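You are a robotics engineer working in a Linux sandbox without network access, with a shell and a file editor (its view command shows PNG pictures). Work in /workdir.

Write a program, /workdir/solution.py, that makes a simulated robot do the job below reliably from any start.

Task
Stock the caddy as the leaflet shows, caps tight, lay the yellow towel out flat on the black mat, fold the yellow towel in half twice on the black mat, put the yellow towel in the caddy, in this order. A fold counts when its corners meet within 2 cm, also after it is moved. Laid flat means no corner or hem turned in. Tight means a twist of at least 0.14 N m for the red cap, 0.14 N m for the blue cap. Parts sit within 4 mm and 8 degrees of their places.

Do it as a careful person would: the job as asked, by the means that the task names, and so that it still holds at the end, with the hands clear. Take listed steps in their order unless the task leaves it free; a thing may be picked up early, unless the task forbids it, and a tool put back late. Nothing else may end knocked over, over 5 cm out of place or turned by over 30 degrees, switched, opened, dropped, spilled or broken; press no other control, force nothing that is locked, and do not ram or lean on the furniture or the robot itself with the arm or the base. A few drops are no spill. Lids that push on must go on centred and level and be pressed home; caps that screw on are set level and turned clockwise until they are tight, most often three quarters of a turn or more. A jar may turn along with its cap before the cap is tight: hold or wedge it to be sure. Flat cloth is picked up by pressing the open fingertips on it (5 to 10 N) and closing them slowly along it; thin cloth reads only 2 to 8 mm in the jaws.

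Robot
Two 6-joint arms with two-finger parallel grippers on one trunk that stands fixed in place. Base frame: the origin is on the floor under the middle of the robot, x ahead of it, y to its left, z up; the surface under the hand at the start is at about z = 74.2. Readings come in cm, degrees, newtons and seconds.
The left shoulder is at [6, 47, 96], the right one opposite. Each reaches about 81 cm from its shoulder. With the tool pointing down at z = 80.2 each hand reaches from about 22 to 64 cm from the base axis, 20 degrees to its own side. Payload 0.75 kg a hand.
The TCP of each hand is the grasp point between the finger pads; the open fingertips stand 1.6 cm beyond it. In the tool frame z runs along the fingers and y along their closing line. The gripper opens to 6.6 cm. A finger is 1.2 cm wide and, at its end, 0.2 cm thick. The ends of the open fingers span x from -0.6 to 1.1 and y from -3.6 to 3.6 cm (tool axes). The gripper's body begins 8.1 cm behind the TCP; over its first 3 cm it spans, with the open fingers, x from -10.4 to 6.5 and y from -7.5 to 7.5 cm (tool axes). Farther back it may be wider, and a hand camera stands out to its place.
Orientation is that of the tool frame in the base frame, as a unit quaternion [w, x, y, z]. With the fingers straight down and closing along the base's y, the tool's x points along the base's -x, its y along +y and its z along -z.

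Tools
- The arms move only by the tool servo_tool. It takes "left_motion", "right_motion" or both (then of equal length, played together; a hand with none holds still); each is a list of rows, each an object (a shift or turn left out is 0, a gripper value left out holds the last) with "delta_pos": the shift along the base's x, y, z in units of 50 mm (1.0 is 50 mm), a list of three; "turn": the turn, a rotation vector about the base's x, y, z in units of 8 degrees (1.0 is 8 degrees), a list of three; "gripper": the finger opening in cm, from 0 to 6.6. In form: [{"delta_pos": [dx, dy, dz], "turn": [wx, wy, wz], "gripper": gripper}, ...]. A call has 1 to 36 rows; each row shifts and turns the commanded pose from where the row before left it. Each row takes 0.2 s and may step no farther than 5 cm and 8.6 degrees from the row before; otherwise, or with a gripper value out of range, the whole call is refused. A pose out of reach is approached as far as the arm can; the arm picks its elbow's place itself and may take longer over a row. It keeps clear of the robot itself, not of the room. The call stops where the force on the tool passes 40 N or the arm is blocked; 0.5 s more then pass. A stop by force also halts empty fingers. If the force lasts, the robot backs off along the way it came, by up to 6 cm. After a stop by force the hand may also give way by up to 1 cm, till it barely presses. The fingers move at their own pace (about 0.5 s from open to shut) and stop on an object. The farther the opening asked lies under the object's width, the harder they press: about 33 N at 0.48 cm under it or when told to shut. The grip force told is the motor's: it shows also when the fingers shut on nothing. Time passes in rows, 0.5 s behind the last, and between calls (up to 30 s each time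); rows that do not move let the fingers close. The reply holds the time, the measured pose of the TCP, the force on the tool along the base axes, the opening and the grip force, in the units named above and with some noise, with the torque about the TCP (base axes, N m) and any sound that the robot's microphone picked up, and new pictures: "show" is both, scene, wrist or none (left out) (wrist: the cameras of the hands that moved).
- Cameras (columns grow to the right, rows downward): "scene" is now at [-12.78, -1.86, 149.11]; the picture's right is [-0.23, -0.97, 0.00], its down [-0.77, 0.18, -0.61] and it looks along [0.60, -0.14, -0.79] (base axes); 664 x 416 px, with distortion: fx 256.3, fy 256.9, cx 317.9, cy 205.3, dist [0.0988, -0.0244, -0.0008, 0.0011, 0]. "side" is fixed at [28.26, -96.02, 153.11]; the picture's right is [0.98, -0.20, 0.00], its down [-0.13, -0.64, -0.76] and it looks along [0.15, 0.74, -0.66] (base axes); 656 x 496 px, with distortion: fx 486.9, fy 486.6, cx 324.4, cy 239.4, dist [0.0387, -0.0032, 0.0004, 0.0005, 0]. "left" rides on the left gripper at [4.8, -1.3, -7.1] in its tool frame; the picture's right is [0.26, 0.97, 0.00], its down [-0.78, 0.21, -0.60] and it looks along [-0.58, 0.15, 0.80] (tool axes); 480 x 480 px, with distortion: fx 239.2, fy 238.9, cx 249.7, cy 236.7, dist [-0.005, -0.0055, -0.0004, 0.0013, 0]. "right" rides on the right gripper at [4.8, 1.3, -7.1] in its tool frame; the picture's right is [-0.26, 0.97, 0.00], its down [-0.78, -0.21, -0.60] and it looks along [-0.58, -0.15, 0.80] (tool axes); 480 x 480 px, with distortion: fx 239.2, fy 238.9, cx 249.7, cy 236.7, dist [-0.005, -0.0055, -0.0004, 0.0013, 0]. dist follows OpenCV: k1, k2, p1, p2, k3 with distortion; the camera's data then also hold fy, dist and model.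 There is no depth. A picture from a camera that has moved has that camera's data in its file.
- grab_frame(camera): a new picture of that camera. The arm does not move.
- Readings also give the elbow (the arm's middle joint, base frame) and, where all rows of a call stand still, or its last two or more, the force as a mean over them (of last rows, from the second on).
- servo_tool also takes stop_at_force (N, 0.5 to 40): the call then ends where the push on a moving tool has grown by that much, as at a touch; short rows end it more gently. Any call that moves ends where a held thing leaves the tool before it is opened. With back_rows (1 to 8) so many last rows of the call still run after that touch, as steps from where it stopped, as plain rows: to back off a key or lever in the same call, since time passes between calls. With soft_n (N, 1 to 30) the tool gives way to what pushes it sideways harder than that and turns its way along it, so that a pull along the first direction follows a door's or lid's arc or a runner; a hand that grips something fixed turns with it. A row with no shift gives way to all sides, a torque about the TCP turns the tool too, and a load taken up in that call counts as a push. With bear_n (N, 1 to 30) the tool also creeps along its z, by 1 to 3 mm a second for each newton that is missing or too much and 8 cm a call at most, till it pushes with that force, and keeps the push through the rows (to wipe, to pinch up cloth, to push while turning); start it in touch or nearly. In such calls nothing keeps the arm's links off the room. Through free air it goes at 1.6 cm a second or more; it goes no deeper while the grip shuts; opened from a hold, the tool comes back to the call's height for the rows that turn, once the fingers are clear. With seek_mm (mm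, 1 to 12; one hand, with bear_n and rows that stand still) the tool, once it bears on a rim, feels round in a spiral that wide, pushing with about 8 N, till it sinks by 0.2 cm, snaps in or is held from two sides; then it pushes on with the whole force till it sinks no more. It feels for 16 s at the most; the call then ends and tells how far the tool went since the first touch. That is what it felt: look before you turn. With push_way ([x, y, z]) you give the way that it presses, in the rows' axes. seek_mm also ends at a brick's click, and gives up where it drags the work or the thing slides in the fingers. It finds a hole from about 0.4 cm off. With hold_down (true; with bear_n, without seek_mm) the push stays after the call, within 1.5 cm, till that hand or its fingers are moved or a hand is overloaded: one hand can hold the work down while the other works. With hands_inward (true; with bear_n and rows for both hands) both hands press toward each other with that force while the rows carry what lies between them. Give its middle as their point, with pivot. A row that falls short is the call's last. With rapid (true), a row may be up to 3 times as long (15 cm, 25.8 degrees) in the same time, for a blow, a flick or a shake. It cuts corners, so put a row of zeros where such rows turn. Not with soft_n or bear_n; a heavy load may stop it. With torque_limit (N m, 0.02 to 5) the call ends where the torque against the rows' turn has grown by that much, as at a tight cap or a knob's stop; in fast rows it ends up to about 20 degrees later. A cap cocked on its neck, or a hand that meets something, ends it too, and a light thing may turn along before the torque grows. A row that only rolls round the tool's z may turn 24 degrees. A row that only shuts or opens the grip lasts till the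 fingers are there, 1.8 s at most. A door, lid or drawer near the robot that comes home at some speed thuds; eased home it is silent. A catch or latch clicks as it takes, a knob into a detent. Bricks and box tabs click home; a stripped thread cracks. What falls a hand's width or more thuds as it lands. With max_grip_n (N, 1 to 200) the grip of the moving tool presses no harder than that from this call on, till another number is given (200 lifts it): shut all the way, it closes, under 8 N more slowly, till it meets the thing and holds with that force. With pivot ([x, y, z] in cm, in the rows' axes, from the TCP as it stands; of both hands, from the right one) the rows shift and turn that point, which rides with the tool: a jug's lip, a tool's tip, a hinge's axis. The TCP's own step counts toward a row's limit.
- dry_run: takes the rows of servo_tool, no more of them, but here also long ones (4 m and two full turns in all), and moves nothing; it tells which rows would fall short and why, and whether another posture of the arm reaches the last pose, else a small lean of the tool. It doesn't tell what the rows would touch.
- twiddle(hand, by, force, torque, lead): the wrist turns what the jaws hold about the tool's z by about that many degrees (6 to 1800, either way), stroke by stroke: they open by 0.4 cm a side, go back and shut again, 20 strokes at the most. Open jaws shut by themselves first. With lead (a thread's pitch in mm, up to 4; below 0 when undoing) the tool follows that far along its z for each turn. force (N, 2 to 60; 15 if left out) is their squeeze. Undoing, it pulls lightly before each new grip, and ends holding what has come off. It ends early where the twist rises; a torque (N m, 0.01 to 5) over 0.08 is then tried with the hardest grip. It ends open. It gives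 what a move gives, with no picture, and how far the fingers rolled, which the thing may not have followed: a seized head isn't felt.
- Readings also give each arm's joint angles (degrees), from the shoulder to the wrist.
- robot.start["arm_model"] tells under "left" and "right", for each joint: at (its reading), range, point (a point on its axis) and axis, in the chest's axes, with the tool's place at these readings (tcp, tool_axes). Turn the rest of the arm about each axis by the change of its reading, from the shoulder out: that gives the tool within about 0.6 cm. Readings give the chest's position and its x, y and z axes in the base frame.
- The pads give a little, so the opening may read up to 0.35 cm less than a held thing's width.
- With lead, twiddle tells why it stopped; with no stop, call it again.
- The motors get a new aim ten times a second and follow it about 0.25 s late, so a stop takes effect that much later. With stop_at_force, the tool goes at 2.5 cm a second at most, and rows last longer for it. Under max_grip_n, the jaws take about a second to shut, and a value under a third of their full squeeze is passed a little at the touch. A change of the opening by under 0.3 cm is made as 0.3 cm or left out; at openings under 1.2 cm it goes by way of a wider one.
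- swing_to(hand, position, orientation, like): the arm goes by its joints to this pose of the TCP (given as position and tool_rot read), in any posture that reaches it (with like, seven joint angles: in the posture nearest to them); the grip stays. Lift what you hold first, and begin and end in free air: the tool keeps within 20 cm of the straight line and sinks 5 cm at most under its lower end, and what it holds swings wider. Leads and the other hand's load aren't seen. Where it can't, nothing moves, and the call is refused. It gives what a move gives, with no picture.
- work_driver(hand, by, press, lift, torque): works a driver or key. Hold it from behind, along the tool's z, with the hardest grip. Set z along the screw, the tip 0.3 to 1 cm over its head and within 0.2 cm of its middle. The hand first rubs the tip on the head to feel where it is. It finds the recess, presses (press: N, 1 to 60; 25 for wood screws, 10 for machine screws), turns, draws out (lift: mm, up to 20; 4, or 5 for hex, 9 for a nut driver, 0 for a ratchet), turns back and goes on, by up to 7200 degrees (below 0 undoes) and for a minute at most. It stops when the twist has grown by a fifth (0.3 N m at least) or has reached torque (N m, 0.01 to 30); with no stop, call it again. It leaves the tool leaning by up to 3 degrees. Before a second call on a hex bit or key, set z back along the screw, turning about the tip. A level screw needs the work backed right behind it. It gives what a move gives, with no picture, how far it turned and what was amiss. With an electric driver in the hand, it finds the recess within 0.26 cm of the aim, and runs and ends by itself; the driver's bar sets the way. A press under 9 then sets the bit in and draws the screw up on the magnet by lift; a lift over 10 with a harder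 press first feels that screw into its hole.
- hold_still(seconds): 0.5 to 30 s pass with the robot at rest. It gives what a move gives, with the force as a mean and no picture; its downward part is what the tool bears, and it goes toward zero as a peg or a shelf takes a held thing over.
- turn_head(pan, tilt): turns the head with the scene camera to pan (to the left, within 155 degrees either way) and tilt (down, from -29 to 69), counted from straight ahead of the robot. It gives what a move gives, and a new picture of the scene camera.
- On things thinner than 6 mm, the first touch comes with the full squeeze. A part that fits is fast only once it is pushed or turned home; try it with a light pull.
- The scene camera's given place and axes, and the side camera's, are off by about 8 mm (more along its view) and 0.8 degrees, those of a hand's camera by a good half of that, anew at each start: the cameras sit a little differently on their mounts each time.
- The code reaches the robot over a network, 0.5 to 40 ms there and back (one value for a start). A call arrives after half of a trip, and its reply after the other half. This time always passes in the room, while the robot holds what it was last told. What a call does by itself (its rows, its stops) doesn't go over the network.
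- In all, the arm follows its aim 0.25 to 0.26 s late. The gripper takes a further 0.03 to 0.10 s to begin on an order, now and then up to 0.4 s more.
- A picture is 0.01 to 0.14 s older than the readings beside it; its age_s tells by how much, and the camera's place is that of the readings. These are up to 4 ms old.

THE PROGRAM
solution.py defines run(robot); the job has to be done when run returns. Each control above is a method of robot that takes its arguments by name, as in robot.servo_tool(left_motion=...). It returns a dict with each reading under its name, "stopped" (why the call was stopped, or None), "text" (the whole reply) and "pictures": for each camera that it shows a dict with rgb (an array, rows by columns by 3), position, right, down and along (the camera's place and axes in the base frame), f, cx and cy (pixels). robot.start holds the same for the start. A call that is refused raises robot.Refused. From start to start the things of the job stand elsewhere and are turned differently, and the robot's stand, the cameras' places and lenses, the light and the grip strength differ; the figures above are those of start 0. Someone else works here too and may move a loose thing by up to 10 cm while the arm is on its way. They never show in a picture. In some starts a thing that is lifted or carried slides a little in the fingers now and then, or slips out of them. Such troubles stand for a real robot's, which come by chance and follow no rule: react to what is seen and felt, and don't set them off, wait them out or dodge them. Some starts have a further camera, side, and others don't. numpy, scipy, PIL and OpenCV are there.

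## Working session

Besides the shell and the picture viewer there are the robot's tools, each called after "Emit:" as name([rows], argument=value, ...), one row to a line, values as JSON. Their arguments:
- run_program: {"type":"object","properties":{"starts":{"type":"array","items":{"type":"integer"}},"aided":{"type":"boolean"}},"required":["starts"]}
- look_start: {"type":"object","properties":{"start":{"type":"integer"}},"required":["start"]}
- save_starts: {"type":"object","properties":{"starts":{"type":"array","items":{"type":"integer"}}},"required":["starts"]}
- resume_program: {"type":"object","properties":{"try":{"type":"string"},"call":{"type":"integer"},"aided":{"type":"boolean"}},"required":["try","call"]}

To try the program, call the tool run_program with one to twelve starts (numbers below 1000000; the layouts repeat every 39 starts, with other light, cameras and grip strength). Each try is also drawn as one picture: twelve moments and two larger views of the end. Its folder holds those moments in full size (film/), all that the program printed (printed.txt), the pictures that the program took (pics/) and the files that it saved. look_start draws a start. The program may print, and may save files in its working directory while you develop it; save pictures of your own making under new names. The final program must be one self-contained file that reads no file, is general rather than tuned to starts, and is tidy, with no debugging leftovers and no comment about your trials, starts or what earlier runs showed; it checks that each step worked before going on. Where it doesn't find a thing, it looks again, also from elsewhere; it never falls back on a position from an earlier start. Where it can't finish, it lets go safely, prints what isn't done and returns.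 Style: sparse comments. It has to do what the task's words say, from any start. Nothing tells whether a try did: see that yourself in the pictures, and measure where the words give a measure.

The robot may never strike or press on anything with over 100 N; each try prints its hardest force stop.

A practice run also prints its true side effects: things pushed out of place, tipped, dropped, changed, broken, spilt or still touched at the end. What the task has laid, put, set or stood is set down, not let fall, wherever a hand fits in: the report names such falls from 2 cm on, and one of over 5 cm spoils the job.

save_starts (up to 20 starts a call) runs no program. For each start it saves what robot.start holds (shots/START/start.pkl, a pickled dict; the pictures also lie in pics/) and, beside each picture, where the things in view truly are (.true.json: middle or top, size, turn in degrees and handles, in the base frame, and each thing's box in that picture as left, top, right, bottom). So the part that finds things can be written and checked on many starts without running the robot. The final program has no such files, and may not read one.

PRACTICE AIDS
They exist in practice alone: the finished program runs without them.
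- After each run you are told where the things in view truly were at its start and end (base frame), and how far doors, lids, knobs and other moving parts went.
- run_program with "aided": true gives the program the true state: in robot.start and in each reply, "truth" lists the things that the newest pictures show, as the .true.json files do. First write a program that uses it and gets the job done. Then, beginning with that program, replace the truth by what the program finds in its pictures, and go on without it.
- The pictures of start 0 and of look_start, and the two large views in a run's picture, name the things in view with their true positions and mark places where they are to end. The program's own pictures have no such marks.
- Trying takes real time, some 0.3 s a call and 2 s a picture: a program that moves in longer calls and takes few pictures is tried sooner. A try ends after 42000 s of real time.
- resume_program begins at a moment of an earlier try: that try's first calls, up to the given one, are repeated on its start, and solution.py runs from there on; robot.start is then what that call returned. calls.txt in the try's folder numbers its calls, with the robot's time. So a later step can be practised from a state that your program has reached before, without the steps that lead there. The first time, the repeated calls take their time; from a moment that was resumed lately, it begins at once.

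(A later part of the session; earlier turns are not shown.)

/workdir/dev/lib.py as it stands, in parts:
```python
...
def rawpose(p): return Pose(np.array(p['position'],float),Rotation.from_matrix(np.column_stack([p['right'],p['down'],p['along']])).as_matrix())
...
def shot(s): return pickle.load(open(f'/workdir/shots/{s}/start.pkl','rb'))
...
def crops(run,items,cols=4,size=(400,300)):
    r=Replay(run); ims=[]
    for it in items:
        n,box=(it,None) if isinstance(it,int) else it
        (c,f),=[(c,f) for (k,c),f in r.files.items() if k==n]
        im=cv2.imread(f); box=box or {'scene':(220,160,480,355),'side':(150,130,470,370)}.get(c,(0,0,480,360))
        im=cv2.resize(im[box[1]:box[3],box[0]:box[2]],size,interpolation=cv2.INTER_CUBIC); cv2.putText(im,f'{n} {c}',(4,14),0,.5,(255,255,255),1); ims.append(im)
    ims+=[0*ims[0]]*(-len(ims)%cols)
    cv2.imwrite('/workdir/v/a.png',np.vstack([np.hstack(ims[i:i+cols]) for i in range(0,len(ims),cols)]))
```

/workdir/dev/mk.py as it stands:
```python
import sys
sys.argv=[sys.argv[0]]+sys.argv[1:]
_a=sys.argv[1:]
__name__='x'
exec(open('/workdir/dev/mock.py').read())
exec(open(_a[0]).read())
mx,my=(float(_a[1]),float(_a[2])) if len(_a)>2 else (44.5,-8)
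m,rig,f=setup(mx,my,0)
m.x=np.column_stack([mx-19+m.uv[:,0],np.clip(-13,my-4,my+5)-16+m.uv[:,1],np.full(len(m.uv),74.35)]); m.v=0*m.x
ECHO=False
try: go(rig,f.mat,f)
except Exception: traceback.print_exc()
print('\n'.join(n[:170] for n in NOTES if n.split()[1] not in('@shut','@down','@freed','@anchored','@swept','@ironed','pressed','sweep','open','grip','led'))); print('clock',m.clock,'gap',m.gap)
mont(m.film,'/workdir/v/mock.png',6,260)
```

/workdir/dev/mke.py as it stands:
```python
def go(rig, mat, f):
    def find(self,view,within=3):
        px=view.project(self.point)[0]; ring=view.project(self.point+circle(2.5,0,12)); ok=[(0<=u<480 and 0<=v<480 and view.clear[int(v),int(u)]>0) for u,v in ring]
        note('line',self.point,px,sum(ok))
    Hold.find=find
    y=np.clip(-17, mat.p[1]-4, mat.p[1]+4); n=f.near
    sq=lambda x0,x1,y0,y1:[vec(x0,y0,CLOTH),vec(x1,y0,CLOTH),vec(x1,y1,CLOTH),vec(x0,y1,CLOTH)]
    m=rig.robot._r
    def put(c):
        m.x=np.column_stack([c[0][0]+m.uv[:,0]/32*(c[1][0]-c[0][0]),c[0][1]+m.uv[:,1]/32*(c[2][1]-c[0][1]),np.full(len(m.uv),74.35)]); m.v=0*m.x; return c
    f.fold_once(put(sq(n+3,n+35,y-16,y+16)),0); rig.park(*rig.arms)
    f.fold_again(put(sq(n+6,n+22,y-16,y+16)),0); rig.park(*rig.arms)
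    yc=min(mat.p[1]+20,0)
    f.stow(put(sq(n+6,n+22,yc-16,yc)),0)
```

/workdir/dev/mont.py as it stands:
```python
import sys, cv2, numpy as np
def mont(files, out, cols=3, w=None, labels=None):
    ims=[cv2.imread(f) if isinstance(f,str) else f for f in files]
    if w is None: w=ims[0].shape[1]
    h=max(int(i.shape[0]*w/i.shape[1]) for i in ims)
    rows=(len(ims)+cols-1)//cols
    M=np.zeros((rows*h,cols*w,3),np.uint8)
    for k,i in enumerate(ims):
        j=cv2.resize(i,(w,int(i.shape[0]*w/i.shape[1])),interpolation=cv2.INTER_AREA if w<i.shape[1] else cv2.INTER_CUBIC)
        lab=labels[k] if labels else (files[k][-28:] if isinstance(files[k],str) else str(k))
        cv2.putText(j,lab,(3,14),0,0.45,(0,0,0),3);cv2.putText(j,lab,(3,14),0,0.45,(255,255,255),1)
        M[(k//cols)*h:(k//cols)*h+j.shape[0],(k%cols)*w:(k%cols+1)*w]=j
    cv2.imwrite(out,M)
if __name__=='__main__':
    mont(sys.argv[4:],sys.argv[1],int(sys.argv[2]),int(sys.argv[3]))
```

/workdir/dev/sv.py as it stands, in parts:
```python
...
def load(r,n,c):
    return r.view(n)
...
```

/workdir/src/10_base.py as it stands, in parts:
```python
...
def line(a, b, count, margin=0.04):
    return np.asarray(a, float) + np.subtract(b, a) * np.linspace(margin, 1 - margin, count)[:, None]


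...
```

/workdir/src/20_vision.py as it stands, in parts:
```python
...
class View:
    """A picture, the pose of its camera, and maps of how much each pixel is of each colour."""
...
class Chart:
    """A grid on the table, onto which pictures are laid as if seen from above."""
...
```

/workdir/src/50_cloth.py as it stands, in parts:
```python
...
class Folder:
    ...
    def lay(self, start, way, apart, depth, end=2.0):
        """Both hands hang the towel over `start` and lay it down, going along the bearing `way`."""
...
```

```bash
cd /workdir; cat src/10_base.py; python3 dev/mk.py dev/mke.py 44.5 -8 2>&1 | cut -c1-220 | tail -50
```

```text
"""Stocks the caddy, then lays out, folds and stows the towel. Centimetres, degrees, newtons."""
import math
from collections import namedtuple
from contextlib import suppress

import cv2
import numpy as np
from scipy.ndimage import map_coordinates
from scipy.optimize import least_squares
from scipy.spatial.transform import Rotation

TABLE, MAT_TOP, CADDY_TOP, CADDY_FLOOR = 74.0, 74.2, 77.65, 74.4
MAT_SIZE = (42.0, 44.0)
RING_INNER, RING_OUTER, RING_SPACING, RINGS_TO_BAY = 2.514, 3.175, 11.58, 14.47
BOTTLE_RADIUS, NECK_RADIUS, MOUTH_RADIUS = 2.4, 1.7, 1.45
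BOTTLE_HEIGHT, SHOULDER_HEIGHT, LABEL_HEIGHT = 8.6, 6.3, 5.85
CAP_RADIUS, CAP_HEIGHT = 2.1, 1.6
COLOURS = ("red", "blue")

UPPER_ARM, FOREARM, HAND, UPPER_ARM_BEND = 30.58, 30.0, 19.97, 11.25
FULL_REACH, WIDE_OPEN = 79.0, 6.6
JOINT_SLACK = np.array([0.15, 0.9, 0.6, 0.0, 0.3, 0.1])
UP = np.array([0.0, 0.0, 1.0])
DOWN = [0, 0, -1]
TIP = np.array([0.3, 0.0, 1.6])
# One finger's outline as its camera sees it: tool frame, y counted from the pad.
FINGER = np.array([[1.264, 1.41, -1.0], [0.827, 0.016, 1.6], [-0.211, 0.0, 1.6], [-1.109, 0.24, -1.0]])
# The gripper's body (tool frame), and the front edge (x, z) of the platform that it must stay clear of.
BODY = np.array([[x, y, -8.1] for x in (-10.4, 6.5) for y in (-7.5, 7.5)])
PLATFORM = (19.0, 82.0)


class Failure(Exception):
    """A step did not work."""


# ---------------------------------------------------------------- geometry

def vec(*values):
    return np.array(values, float)


def norm(v):
    return float(np.linalg.norm(v))


def unit(v):
    return np.asarray(v, float) / max(norm(v), 1e-9)


def at_height(point, z):
    return vec(point[0], point[1], z)


def span(a, b):
    return math.hypot(a[0] - b[0], a[1] - b[1])


def heading(angle):
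    return vec(math.cos(math.radians(angle)), math.sin(math.radians(angle)), 0)


def bearing(v):
    return math.degrees(math.atan2(v[1], v[0]))


def wrap(angle, period=360.0):
    return (angle + period / 2) % period - period / 2


def rot(x, y, z):
    return Rotation.from_rotvec([x, y, z], degrees=True).as_matrix()


def rotvec(matrix):
    return Rotation.from_matrix(matrix).as_rotvec(degrees=True)


def ramp(value, low, high):
    return np.clip((value - low) / (high - low), 0, 1)


def tool(yaw, lean=0.0):
    """Fingers down, their tips swung out by `lean` toward `yaw`; they close across that way."""
    return rot(0, 0, yaw) @ rot(0, -lean, 0) @ np.diag([-1.0, 1.0, -1.0])


def circle(radius, z=0.0, count=48):
    a = np.linspace(0, 2 * np.pi, count, endpoint=False)
    return np.column_stack([radius * np.cos(a), radius * np.sin(a), np.full(count, z)])


def line(a, b, count, margin=0.04):
    return np.asarray(a, float) + np.subtract(b, a) * np.linspace(margin, 1 - margin, count)[:, None]


class Pose(namedtuple("Pose", "p R")):
    def at(self, local):
        return self.p + np.asarray(local) @ self.R.T

    def local(self, point):
        return (np.asarray(point) - self.p) @ self.R

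    def carry(self, other):
        return Pose(self.at(other.p), self.R @ other.R)

    def relative(self, other):
        return Pose(self.local(other.p), self.R.T @ other.R)

    def shifted(self, shift):
        return Pose(self.p + shift, self.R)

    def raised(self, rise):
        return self.shifted(rise * UP)

    def nudged(self, change):
        return Pose(self.p + change[:3], rot(*change[3:]) @ self.R)

    def to(self, other):
        return np.r_[other.p - self.p, rotvec(other.R @ self.R.T)]


def placing(local, point, R):
    """The pose with axes R that brings its own point `local` to `point`."""
    return Pose(point - R @ local, R)


def upright(point, yaw=0.0):
    return Pose(np.asarray(point, float), rot(0, 0, yaw))


Traceback (most recent call last):
  File "/workdir/dev/mk.py", line 11, in <module>
    try: go(rig,f.mat,f)
         ~~^^^^^^^^^^^^^
  File "<string>", line 12, in go
  File "/workdir/src/50_cloth.py", line 421, in fold_again
    self.lead({arm: stops[:1] for arm, stops in ways.items()}, 2.0)
    ~~~~~~~~~^^^^^^^^^^^^^^^^^^^^^^^^^^^^^^^^^^^^^^^^^^^^^^^^^^^^^^
  File "/workdir/src/50_cloth.py", line 208, in lead
    paths[arm] += [self.holding(arm, start + (point - start) * k, was + (turn - was) * k)
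                   ~~~~~~~~~~~~^^^^^^^^^^^^^^^^^^^^^^^^^^^^^^^^^^^^^^^^^^^^^^^^^^^^^^^^^^
  File "/workdir/src/50_cloth.py", line 115, in holding
    return arm.facing(point, 0, turn, TIP, *self.slants.get(arm, ()))
           ~~~~~~~~~~^^^^^^^^^^^^^^^^^^^^^^^^^^^^^^^^^^^^^^^^^^^^^^^^
  File "/workdir/src/30_rig.py", line 55, in facing
    raise Failure(f"the {self.name} hand can't reach that far")
x.Failure: the right hand can't reach that far
2 line [26.50 4.00 74.40] [244.73 114.59] 12
3 line [26.50 -28.00 74.40] [254.75 112.60] 12
14 @hang  open None top 110.7 own [[21.1,-27.1,107.4],[22.4,-26.7,79.4],[22.9,2.9,79.5],[21.0,3.0,107.9]]
16 @drawn  open None top 101.2 own [[41.1,-27.1,97.9],[34.0,-27.8,74.4],[34.1,4.0,74.4],[41.0,3.0,98.4]]
18 @over  open None top 81.4 own [[34.9,-27.2,78.0],[34.0,-27.8,74.4],[34.1,4.0,74.4],[34.8,3.0,78.4]]
19 line [30.00 4.00 74.40] [142.67 101.97] 12
19 end [30.00 4.00 74.40] [2.40 -1.20 0.00] [31.60 2.80 74.40]
20 line [30.00 -28.00 74.40] [357.80 99.50] 12
20 end [30.00 -28.00 74.40] [2.40 1.20 0.00] [31.60 -26.80 74.40]
34 line [45.50 4.00 74.40] [253.50 87.88] 12
46 line [29.50 4.00 74.40] [313.41 68.53] 12
clock 60.09999999999766 gap (np.float64(4.987824520866547), array([30.71,  1.31, 76.48]), array([44.76,  0.27, 77.78]))
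```

```bash
cd /workdir; cp src/50_cloth.py dev/cloth_v7.py; cat dev/ed.py; cat dev/res.sh; cat dev/build.sh; sed -n 1,200p dev/mock.py
```

```text
def sub(f,a,b,new):
    s=open(f).read(); i=s.index(a); j=s.index(b,i) if b else len(s); open(f,'w').write(s[:i]+new+s[j:])
def rep(f,a,b):
    s=open(f).read(); assert a in s,a; open(f,'w').write(s.replace(a,b))
B,V,G,P,C,M=['/workdir/src/'+n+'.py' for n in('10_base','20_vision','30_rig','40_parts','50_cloth','90_main')]
#!/bin/bash
# dev/res.sh CALRUN exp.py : dev build for resume_program; exp.py defines go(rig, mat, folder)
cd /workdir
python3 - "$1" <<'PY' > /tmp/res_head.py
import sys,pickle,os
exec(open('/workdir/dev/lib.py').read())
import io,contextlib
with contextlib.redirect_stdout(io.StringIO()): r=Replay(sys.argv[1])
d=pickle.load(open(r.dir+'/cal.pkl','rb'))
print('CAL_RUN=%r'%sys.argv[1])
print('CAL=%r'%pickle.dumps(d,0))
print('''
def run(robot):
    d=pickle.loads(CAL); rig=Rig(robot); mat=Pose(*d['mat']); rig.scene_error,rig.scene_cast=d['scene']
    for a in rig.arms: a.offsets,m,a.cast=d[a.name]; a.mount=Pose(*m)
    pickle.dump(d,open('cal.pkl','wb'))
    go(rig,mat,Folder(rig,mat,at_height(mat.p+vec(-6.5,-36.5,0),CADDY_TOP)))
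''')
PY
cat /tmp/res_head.py $2 > /tmp/res_main.py
dev/build.sh /tmp/res_main.py
#!/bin/bash
# dev/build.sh [main file] -> dev build;  dev/build.sh final -> clean build
cd /workdir
if [ "$1" = final ]; then cat src/[1-9]*.py | grep -v '#dbg' > solution.py
else cat src/[1-8]*.py ${1:-src/90_main.py} dev/foot.py > solution.py; fi
python3 -c "import ast;ast.parse(open('solution.py').read())" && wc -l solution.py
import sys
exec(open('/workdir/dev/lib.py').read())
from scipy.spatial.transform import Rotation as Ro
S0=shot(0)
def _hand():
    P=[[x,y,z] for x in np.linspace(-10.4,7,18) for y in np.linspace(-7.5,7.5,16) for z in(-8.1,-9.5,-11.1,-13) if x in(-10.4,7) or abs(y)==7.5 or z==-8.1]
    P+=[[5*np.cos(a),5*np.sin(a),z] for a in np.linspace(0,6.2,20) for z in np.arange(-24,-12,2.)]
    P+=[[x,y,z] for z in np.arange(-8,1.7,1.) for x in(-1,1) for y in(-3.5,0,3.5)]
    return np.array(P)
HANDP=_hand()
from scipy.spatial import cKDTree
def gap(a,b):
    return 99 if norm(a.p-b.p)>35 else cKDTree(a.at(HANDP)).query(b.at(HANDP))[0].min()
class Mock:
    Refused=RuntimeError
    def __init__(self,mat,seed,S=32.,N=15):
        self.rng=rng=np.random.default_rng(seed); self.mat=mat; self.N=N; self.clock=0.; self.film=[]; self.gap=(99,)
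        g=np.mgrid[0:N,0:N].reshape(2,-1).T*S/(N-1); self.uv=g; idx=np.arange(N*N).reshape(N,N)
        E=[(idx[:-1],idx[1:],1),(idx[:,:-1],idx[:,1:],1),(idx[:-1,:-1],idx[1:,1:],.7),(idx[1:,:-1],idx[:-1,1:],.7),(idx[:-2],idx[2:],.08),(idx[:,:-2],idx[:,2:],.08)]
        self.a=np.concatenate([e[0].ravel() for e in E]); self.b=np.concatenate([e[1].ravel() for e in E]); self.k=np.concatenate([np.full(e[0].size,e[2]) for e in E])
        self.l=np.linalg.norm(g[self.a]-g[self.b],axis=1)
        self.quads=np.stack([idx[:-1,:-1],idx[1:,:-1],idx[1:,1:],idx[:-1,1:]],-1).reshape(-1,4); self.cs=[idx[0,0],idx[-1,0],idx[-1,-1],idx[0,-1]]
        u,v=(g[:,0]+g[:,1]-S)/2**.5,(g[:,0]-g[:,1])/2**.5
        self.x=np.column_stack([56+v*.3+np.sin(u/3+rng.random()*6),25+u*.6,77+2*np.sin(v*.9)+rng.random(N*N)*.3]); self.v=0*self.x
        self.arms={'left':Arm('left',1),'right':Arm('right',-1)}; self.pose={n:a.parked for n,a in self.arms.items()}; self.w={n:6.6 for n in self.arms}; self.att={n:None for n in self.arms}
        self.mount={n:rawpose_rel(n) for n in self.arms}
        for _ in range(40): self.step()
        self.start=self.reply()
    def step(self,dt=.025):
        x0=self.x.copy(); self.v[:,2]-=981*dt*.6; self.v*=.9; x=self.x+self.v*dt; n=len(x); push=np.zeros(n)
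        for it in range(14):
            d=x[self.b]-x[self.a]; L=np.linalg.norm(d,axis=1)+1e-9; c=d*((L-self.l)/L*self.k*.27)[:,None]
            for j in range(3): x[:,j]+=np.bincount(self.a,c[:,j],n)-np.bincount(self.b,c[:,j],n)
            for nme,at in self.att.items():
                if at is not None:
                    tip=self.pose[nme].at(TIP); r=x-tip; L=np.linalg.norm(r,axis=1)+1e-9; x=tip+r*np.minimum(1,at[1]/L)[:,None]
            pen=np.maximum(74.35-x[:,2],0); x[:,2]+=pen; t=x[:,:2]-x0[:,:2]; L=np.linalg.norm(t,axis=1)+1e-9; push+=pen*.8; use=np.minimum(L,push); push-=use; x[:,:2]-=t*(use/L)[:,None]
        self.v=(x-x0)/dt; self.x=x; self.clock+=dt
    def reply(self,pics={}):
        r={'stopped':None,'clock':self.clock,'pictures':pics,'truth':[{'name':'yellow towel','own_corners':self.x[self.cs].round(1).tolist(),'top_z':round(self.x[:,2].max(),1)}]}
        for n,p in self.pose.items():
            q=Ro.from_matrix(p.R).as_quat(); r[n+'_position']=p.p.tolist(); r[n+'_tool_rot']=[q[3],*q[:3]]; r[n+'_grip_width']=self.w[n] if self.att[n] is None else .25; r[n+'_finger_force']=0; r[n+'_ft_force']=r[n+'_torque']=[0,0,0]
        return r
    def servo_tool(self,left_motion=None,right_motion=None,**o):
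        M={n:m for n,m in(('left',left_motion),('right',right_motion)) if m}
        assert len({len(m) for m in M.values()})==1 and len(next(iter(M.values())))<=36
        for k in range(len(next(iter(M.values())))):
            for s in range(8):
                for n,m in M.items():
                    d,t=np.array(m[k].get('delta_pos',[0,0,0]))*5,np.array(m[k].get('turn',[0,0,0]))*8; assert norm(d)<=5 and norm(t)<=8.6*(3 if o.get('rapid') else 1)
                    self.pose[n]=self.pose[n].nudged(np.r_[d,t]/8)
                if any(a is not None for a in self.att.values()) or abs(self.v).max()>3: self.step()
                else: self.clock+=.025
            for n,m in M.items():
                q=self.arms[n].joints(self.pose[n])
                if not(-97<q[1]<72 and 20<q[2]<170 and abs(q[4])<124 and abs(q[5])<172) or norm(self.arms[n].forward(q).p-self.pose[n].p)>.1: print('!! limit',n,q,self.pose[n].p)
                w=m[k].get('gripper')
                if w is not None:
                    if w==0 and self.w[n]>0:
                        d=np.linalg.norm((self.x-self.pose[n].at(TIP))[:,:2],axis=1); near=np.where(d<max(1.6,d.min()+.01))[0]
                        if d.min()<2.2: self.att[n]=(near,np.maximum((np.linalg.norm(self.uv[:,None]-self.uv[near],axis=2)+d[near]*.5).min(1),.01))
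                    if w>0: self.att[n]=None
                    self.w[n]=w
            g=gap(self.pose['left'],self.pose['right'])
            if g<self.gap[0]: self.gap=(g,self.pose['left'].p,self.pose['right'].p)
        for _ in range(20): self.step()
        return self.reply()
    def grab_frame(self,camera):
        p=dict(S0['pictures'][camera]); pose=SCENE if camera=='scene' else self.pose[camera].carry(self.mount[camera])
        v=View({**p,'rgb':p['rgb'][:2,:2]},pose,np.zeros(3)); im=np.zeros_like(p['rgb']); im[:]=(72,100,84)
        def poly(pts,col):
            if (pose.local(pts)[:,2]>1).all(): cv2.fillConvexPoly(im,(np.clip(v.project(pts),-3000,3000)*16).astype(np.int32),col,cv2.LINE_AA,4)
        for i in range(6):
            for j in range(6): poly(self.mat.at((np.array([[0,0,0],[1,0,0],[1,1,0],[0,1,0]])+vec(i-3,j-3,0))/6*vec(42,44,0)),(60,60,60))
        for q in self.quads: poly(self.x[q],(200,170,70))
        if camera=='scene': self.film.append(im[80:400,120:520,::-1].copy())
        p.update(rgb=im,position=pose.p,right=pose.R[:,0],down=pose.R[:,1],along=pose.R[:,2]); return self.reply({camera:p})
def rawpose_rel(n):
    w,x,y,z=S0[n+'_tool_rot']; return Pose(vec(*S0[n+'_position']),Ro.from_quat([x,y,z,w]).as_matrix()).relative(rawpose(S0['pictures'][n]))
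SCENE=rawpose(S0['pictures']['scene'])
def setup(mx,my,seed=0):
    mat=upright(vec(mx,my,MAT_TOP)); m=Mock(mat,seed); LOG.clear(); rig=Rig(_Tap(m)); rig.scene_cast=np.zeros(3)
    for a in rig.arms: a.mount,a.cast=m.mount[a.name],np.zeros(3)
    return m,rig,Folder(rig,mat,mat.p+vec(-6.5,-36.5,0))
if __name__=='__main__':
    mx,my=float(sys.argv[1]),float(sys.argv[2]); m,rig,f=setup(mx,my,int(sys.argv[3]))
    ECHO=False
    for kv in sys.argv[4:]: OPT[kv.split('=')[0]]=float(kv.split('=')[1])
    try: f.stow(*f.fold_twice(*f.flatten()))
    except Exception: traceback.print_exc()
    print('\n'.join(n[:150] for n in NOTES if n.split()[1] in('FAIL','kite','second','state','half','quarter','beside','@survey'))); print('clock',m.clock)
    mont(m.film,'/workdir/v/mock.png',6,260)
```

View /workdir/start0/pics/000_side.png

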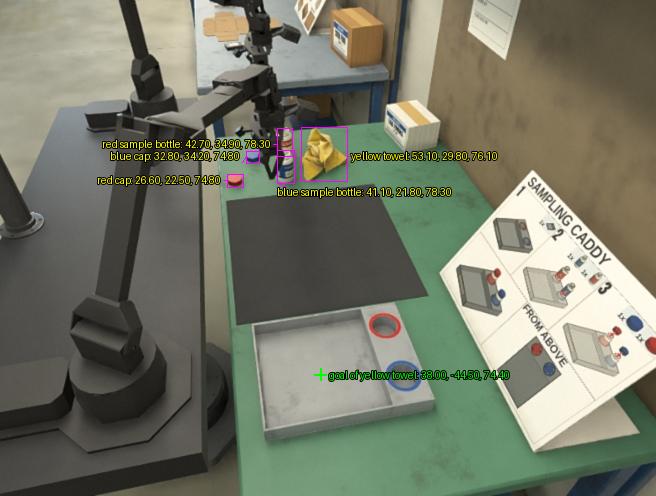

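```bash
cd /workdir; python3 - <<'E'
import json,glob
for s in range(0,39):
    names={}
    for f in glob.glob(f'shots/{s}/pics/*.true.json'):
        d=json.load(open(f))
        for t in (d if isinstance(d,list) else d.get('things',d.get('truth',[]))):
            names[t['name']]=t
    if s==0: print(list(names))
    l=[t for n,t in names.items() if 'leaf' in n or 'card' in n]
    print(s, names['black mat']['top'], [{k:v for k,v in t.items() if k not in('name','box')} for t in l])
E
```

```text
['red sample bottle', 'blue sample bottle', 'red cap', 'blue cap', 'yellow towel', 'black mat', 'caddy']
0 [44.5, -8.0, 74.2] []
1 [44.5, -8.0, 74.2] []
2 [44.5, -18.0, 74.2] []
3 [44.5, -18.0, 74.2] []
4 [44.5, -8.0, 74.2] []
5 [44.5, -18.0, 74.2] []
6 [44.5, -8.0, 74.2] []
7 [49.5, -8.0, 74.2] []
8 [44.5, -23.0, 74.2] []
9 [44.5, -23.0, 74.2] []
10 [44.5, -8.0, 74.2] []
11 [44.5, -8.0, 74.2] []
12 [44.5, -18.0, 74.2] []
13 [44.5, -13.0, 74.2] []
14 [44.5, -13.0, 74.2] []
15 [44.5, -8.0, 74.2] []
16 [49.5, -18.0, 74.2] []
17 [44.5, -18.0, 74.2] []
18 [44.5, -18.0, 74.2] []
19 [44.5, -8.0, 74.2] []
20 [44.5, -23.0, 74.2] []
21 [44.5, -8.0, 74.2] []
22 [44.5, -18.0, 74.2] []
23 [44.5, -8.0, 74.2] []
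24 [44.5, -13.0, 74.2] []
25 [44.5, -8.0, 74.2] []
26 [49.5, -18.0, 74.2] []
27 [44.5, -8.0, 74.2] []
28 [49.5, -18.0, 74.2] []
29 [49.5, -13.0, 74.2] []
30 [49.5, -13.0, 74.2] []
31 [44.5, -23.0, 74.2] []
32 [44.5, -8.0, 74.2] []
33 [44.5, -8.0, 74.2] []
34 [44.5, -8.0, 74.2] []
35 [44.5, -8.0, 74.2] []
36 [49.5, -13.0, 74.2] []
37 [44.5, -8.0, 74.2] []
38 [49.5, -13.0, 74.2] []
```

```bash
cd /workdir; python3 - <<'E'
exec(open('/workdir/dev/lib.py').read())
ims=[]
for s in (0,2,7,8,13,16,29,10):
    S=shot(s); p=S['pictures']['scene']; v=View(p,rawpose(p),np.zeros(3))
    ch=Chart((16,-85),(96,20),0.25)
    im=np.dstack([ch.lay(v,p['rgb'][:,:,k].astype(np.float32),74.0) for k in (2,1,0)]).clip(0,255).astype(np.uint8)
    im=np.ascontiguousarray(im[::-1,::-1])
    for x in range(20,96,10):
        r=im.shape[0]-1-int((x-16)/.25); cv2.line(im,(0,r),(im.shape[1],r),(0,0,255),1); cv2.putText(im,str(x),(2,r-2),0,.35,(0,0,255))
    for y in range(-80,20,10):
        c=im.shape[1]-1-int((y+85)/.25); cv2.line(im,(c,0),(c,im.shape[0]),(255,0,0),1); cv2.putText(im,str(y),(c+1,10),0,.35,(255,0,0))
    cv2.putText(im,'s%d'%s,(30,im.shape[0]-5),0,.6,(255,255,255))
    ims.append(im)
mont(ims,'/workdir/v/a.png',4,420)
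E
```

```text
(no output)
```

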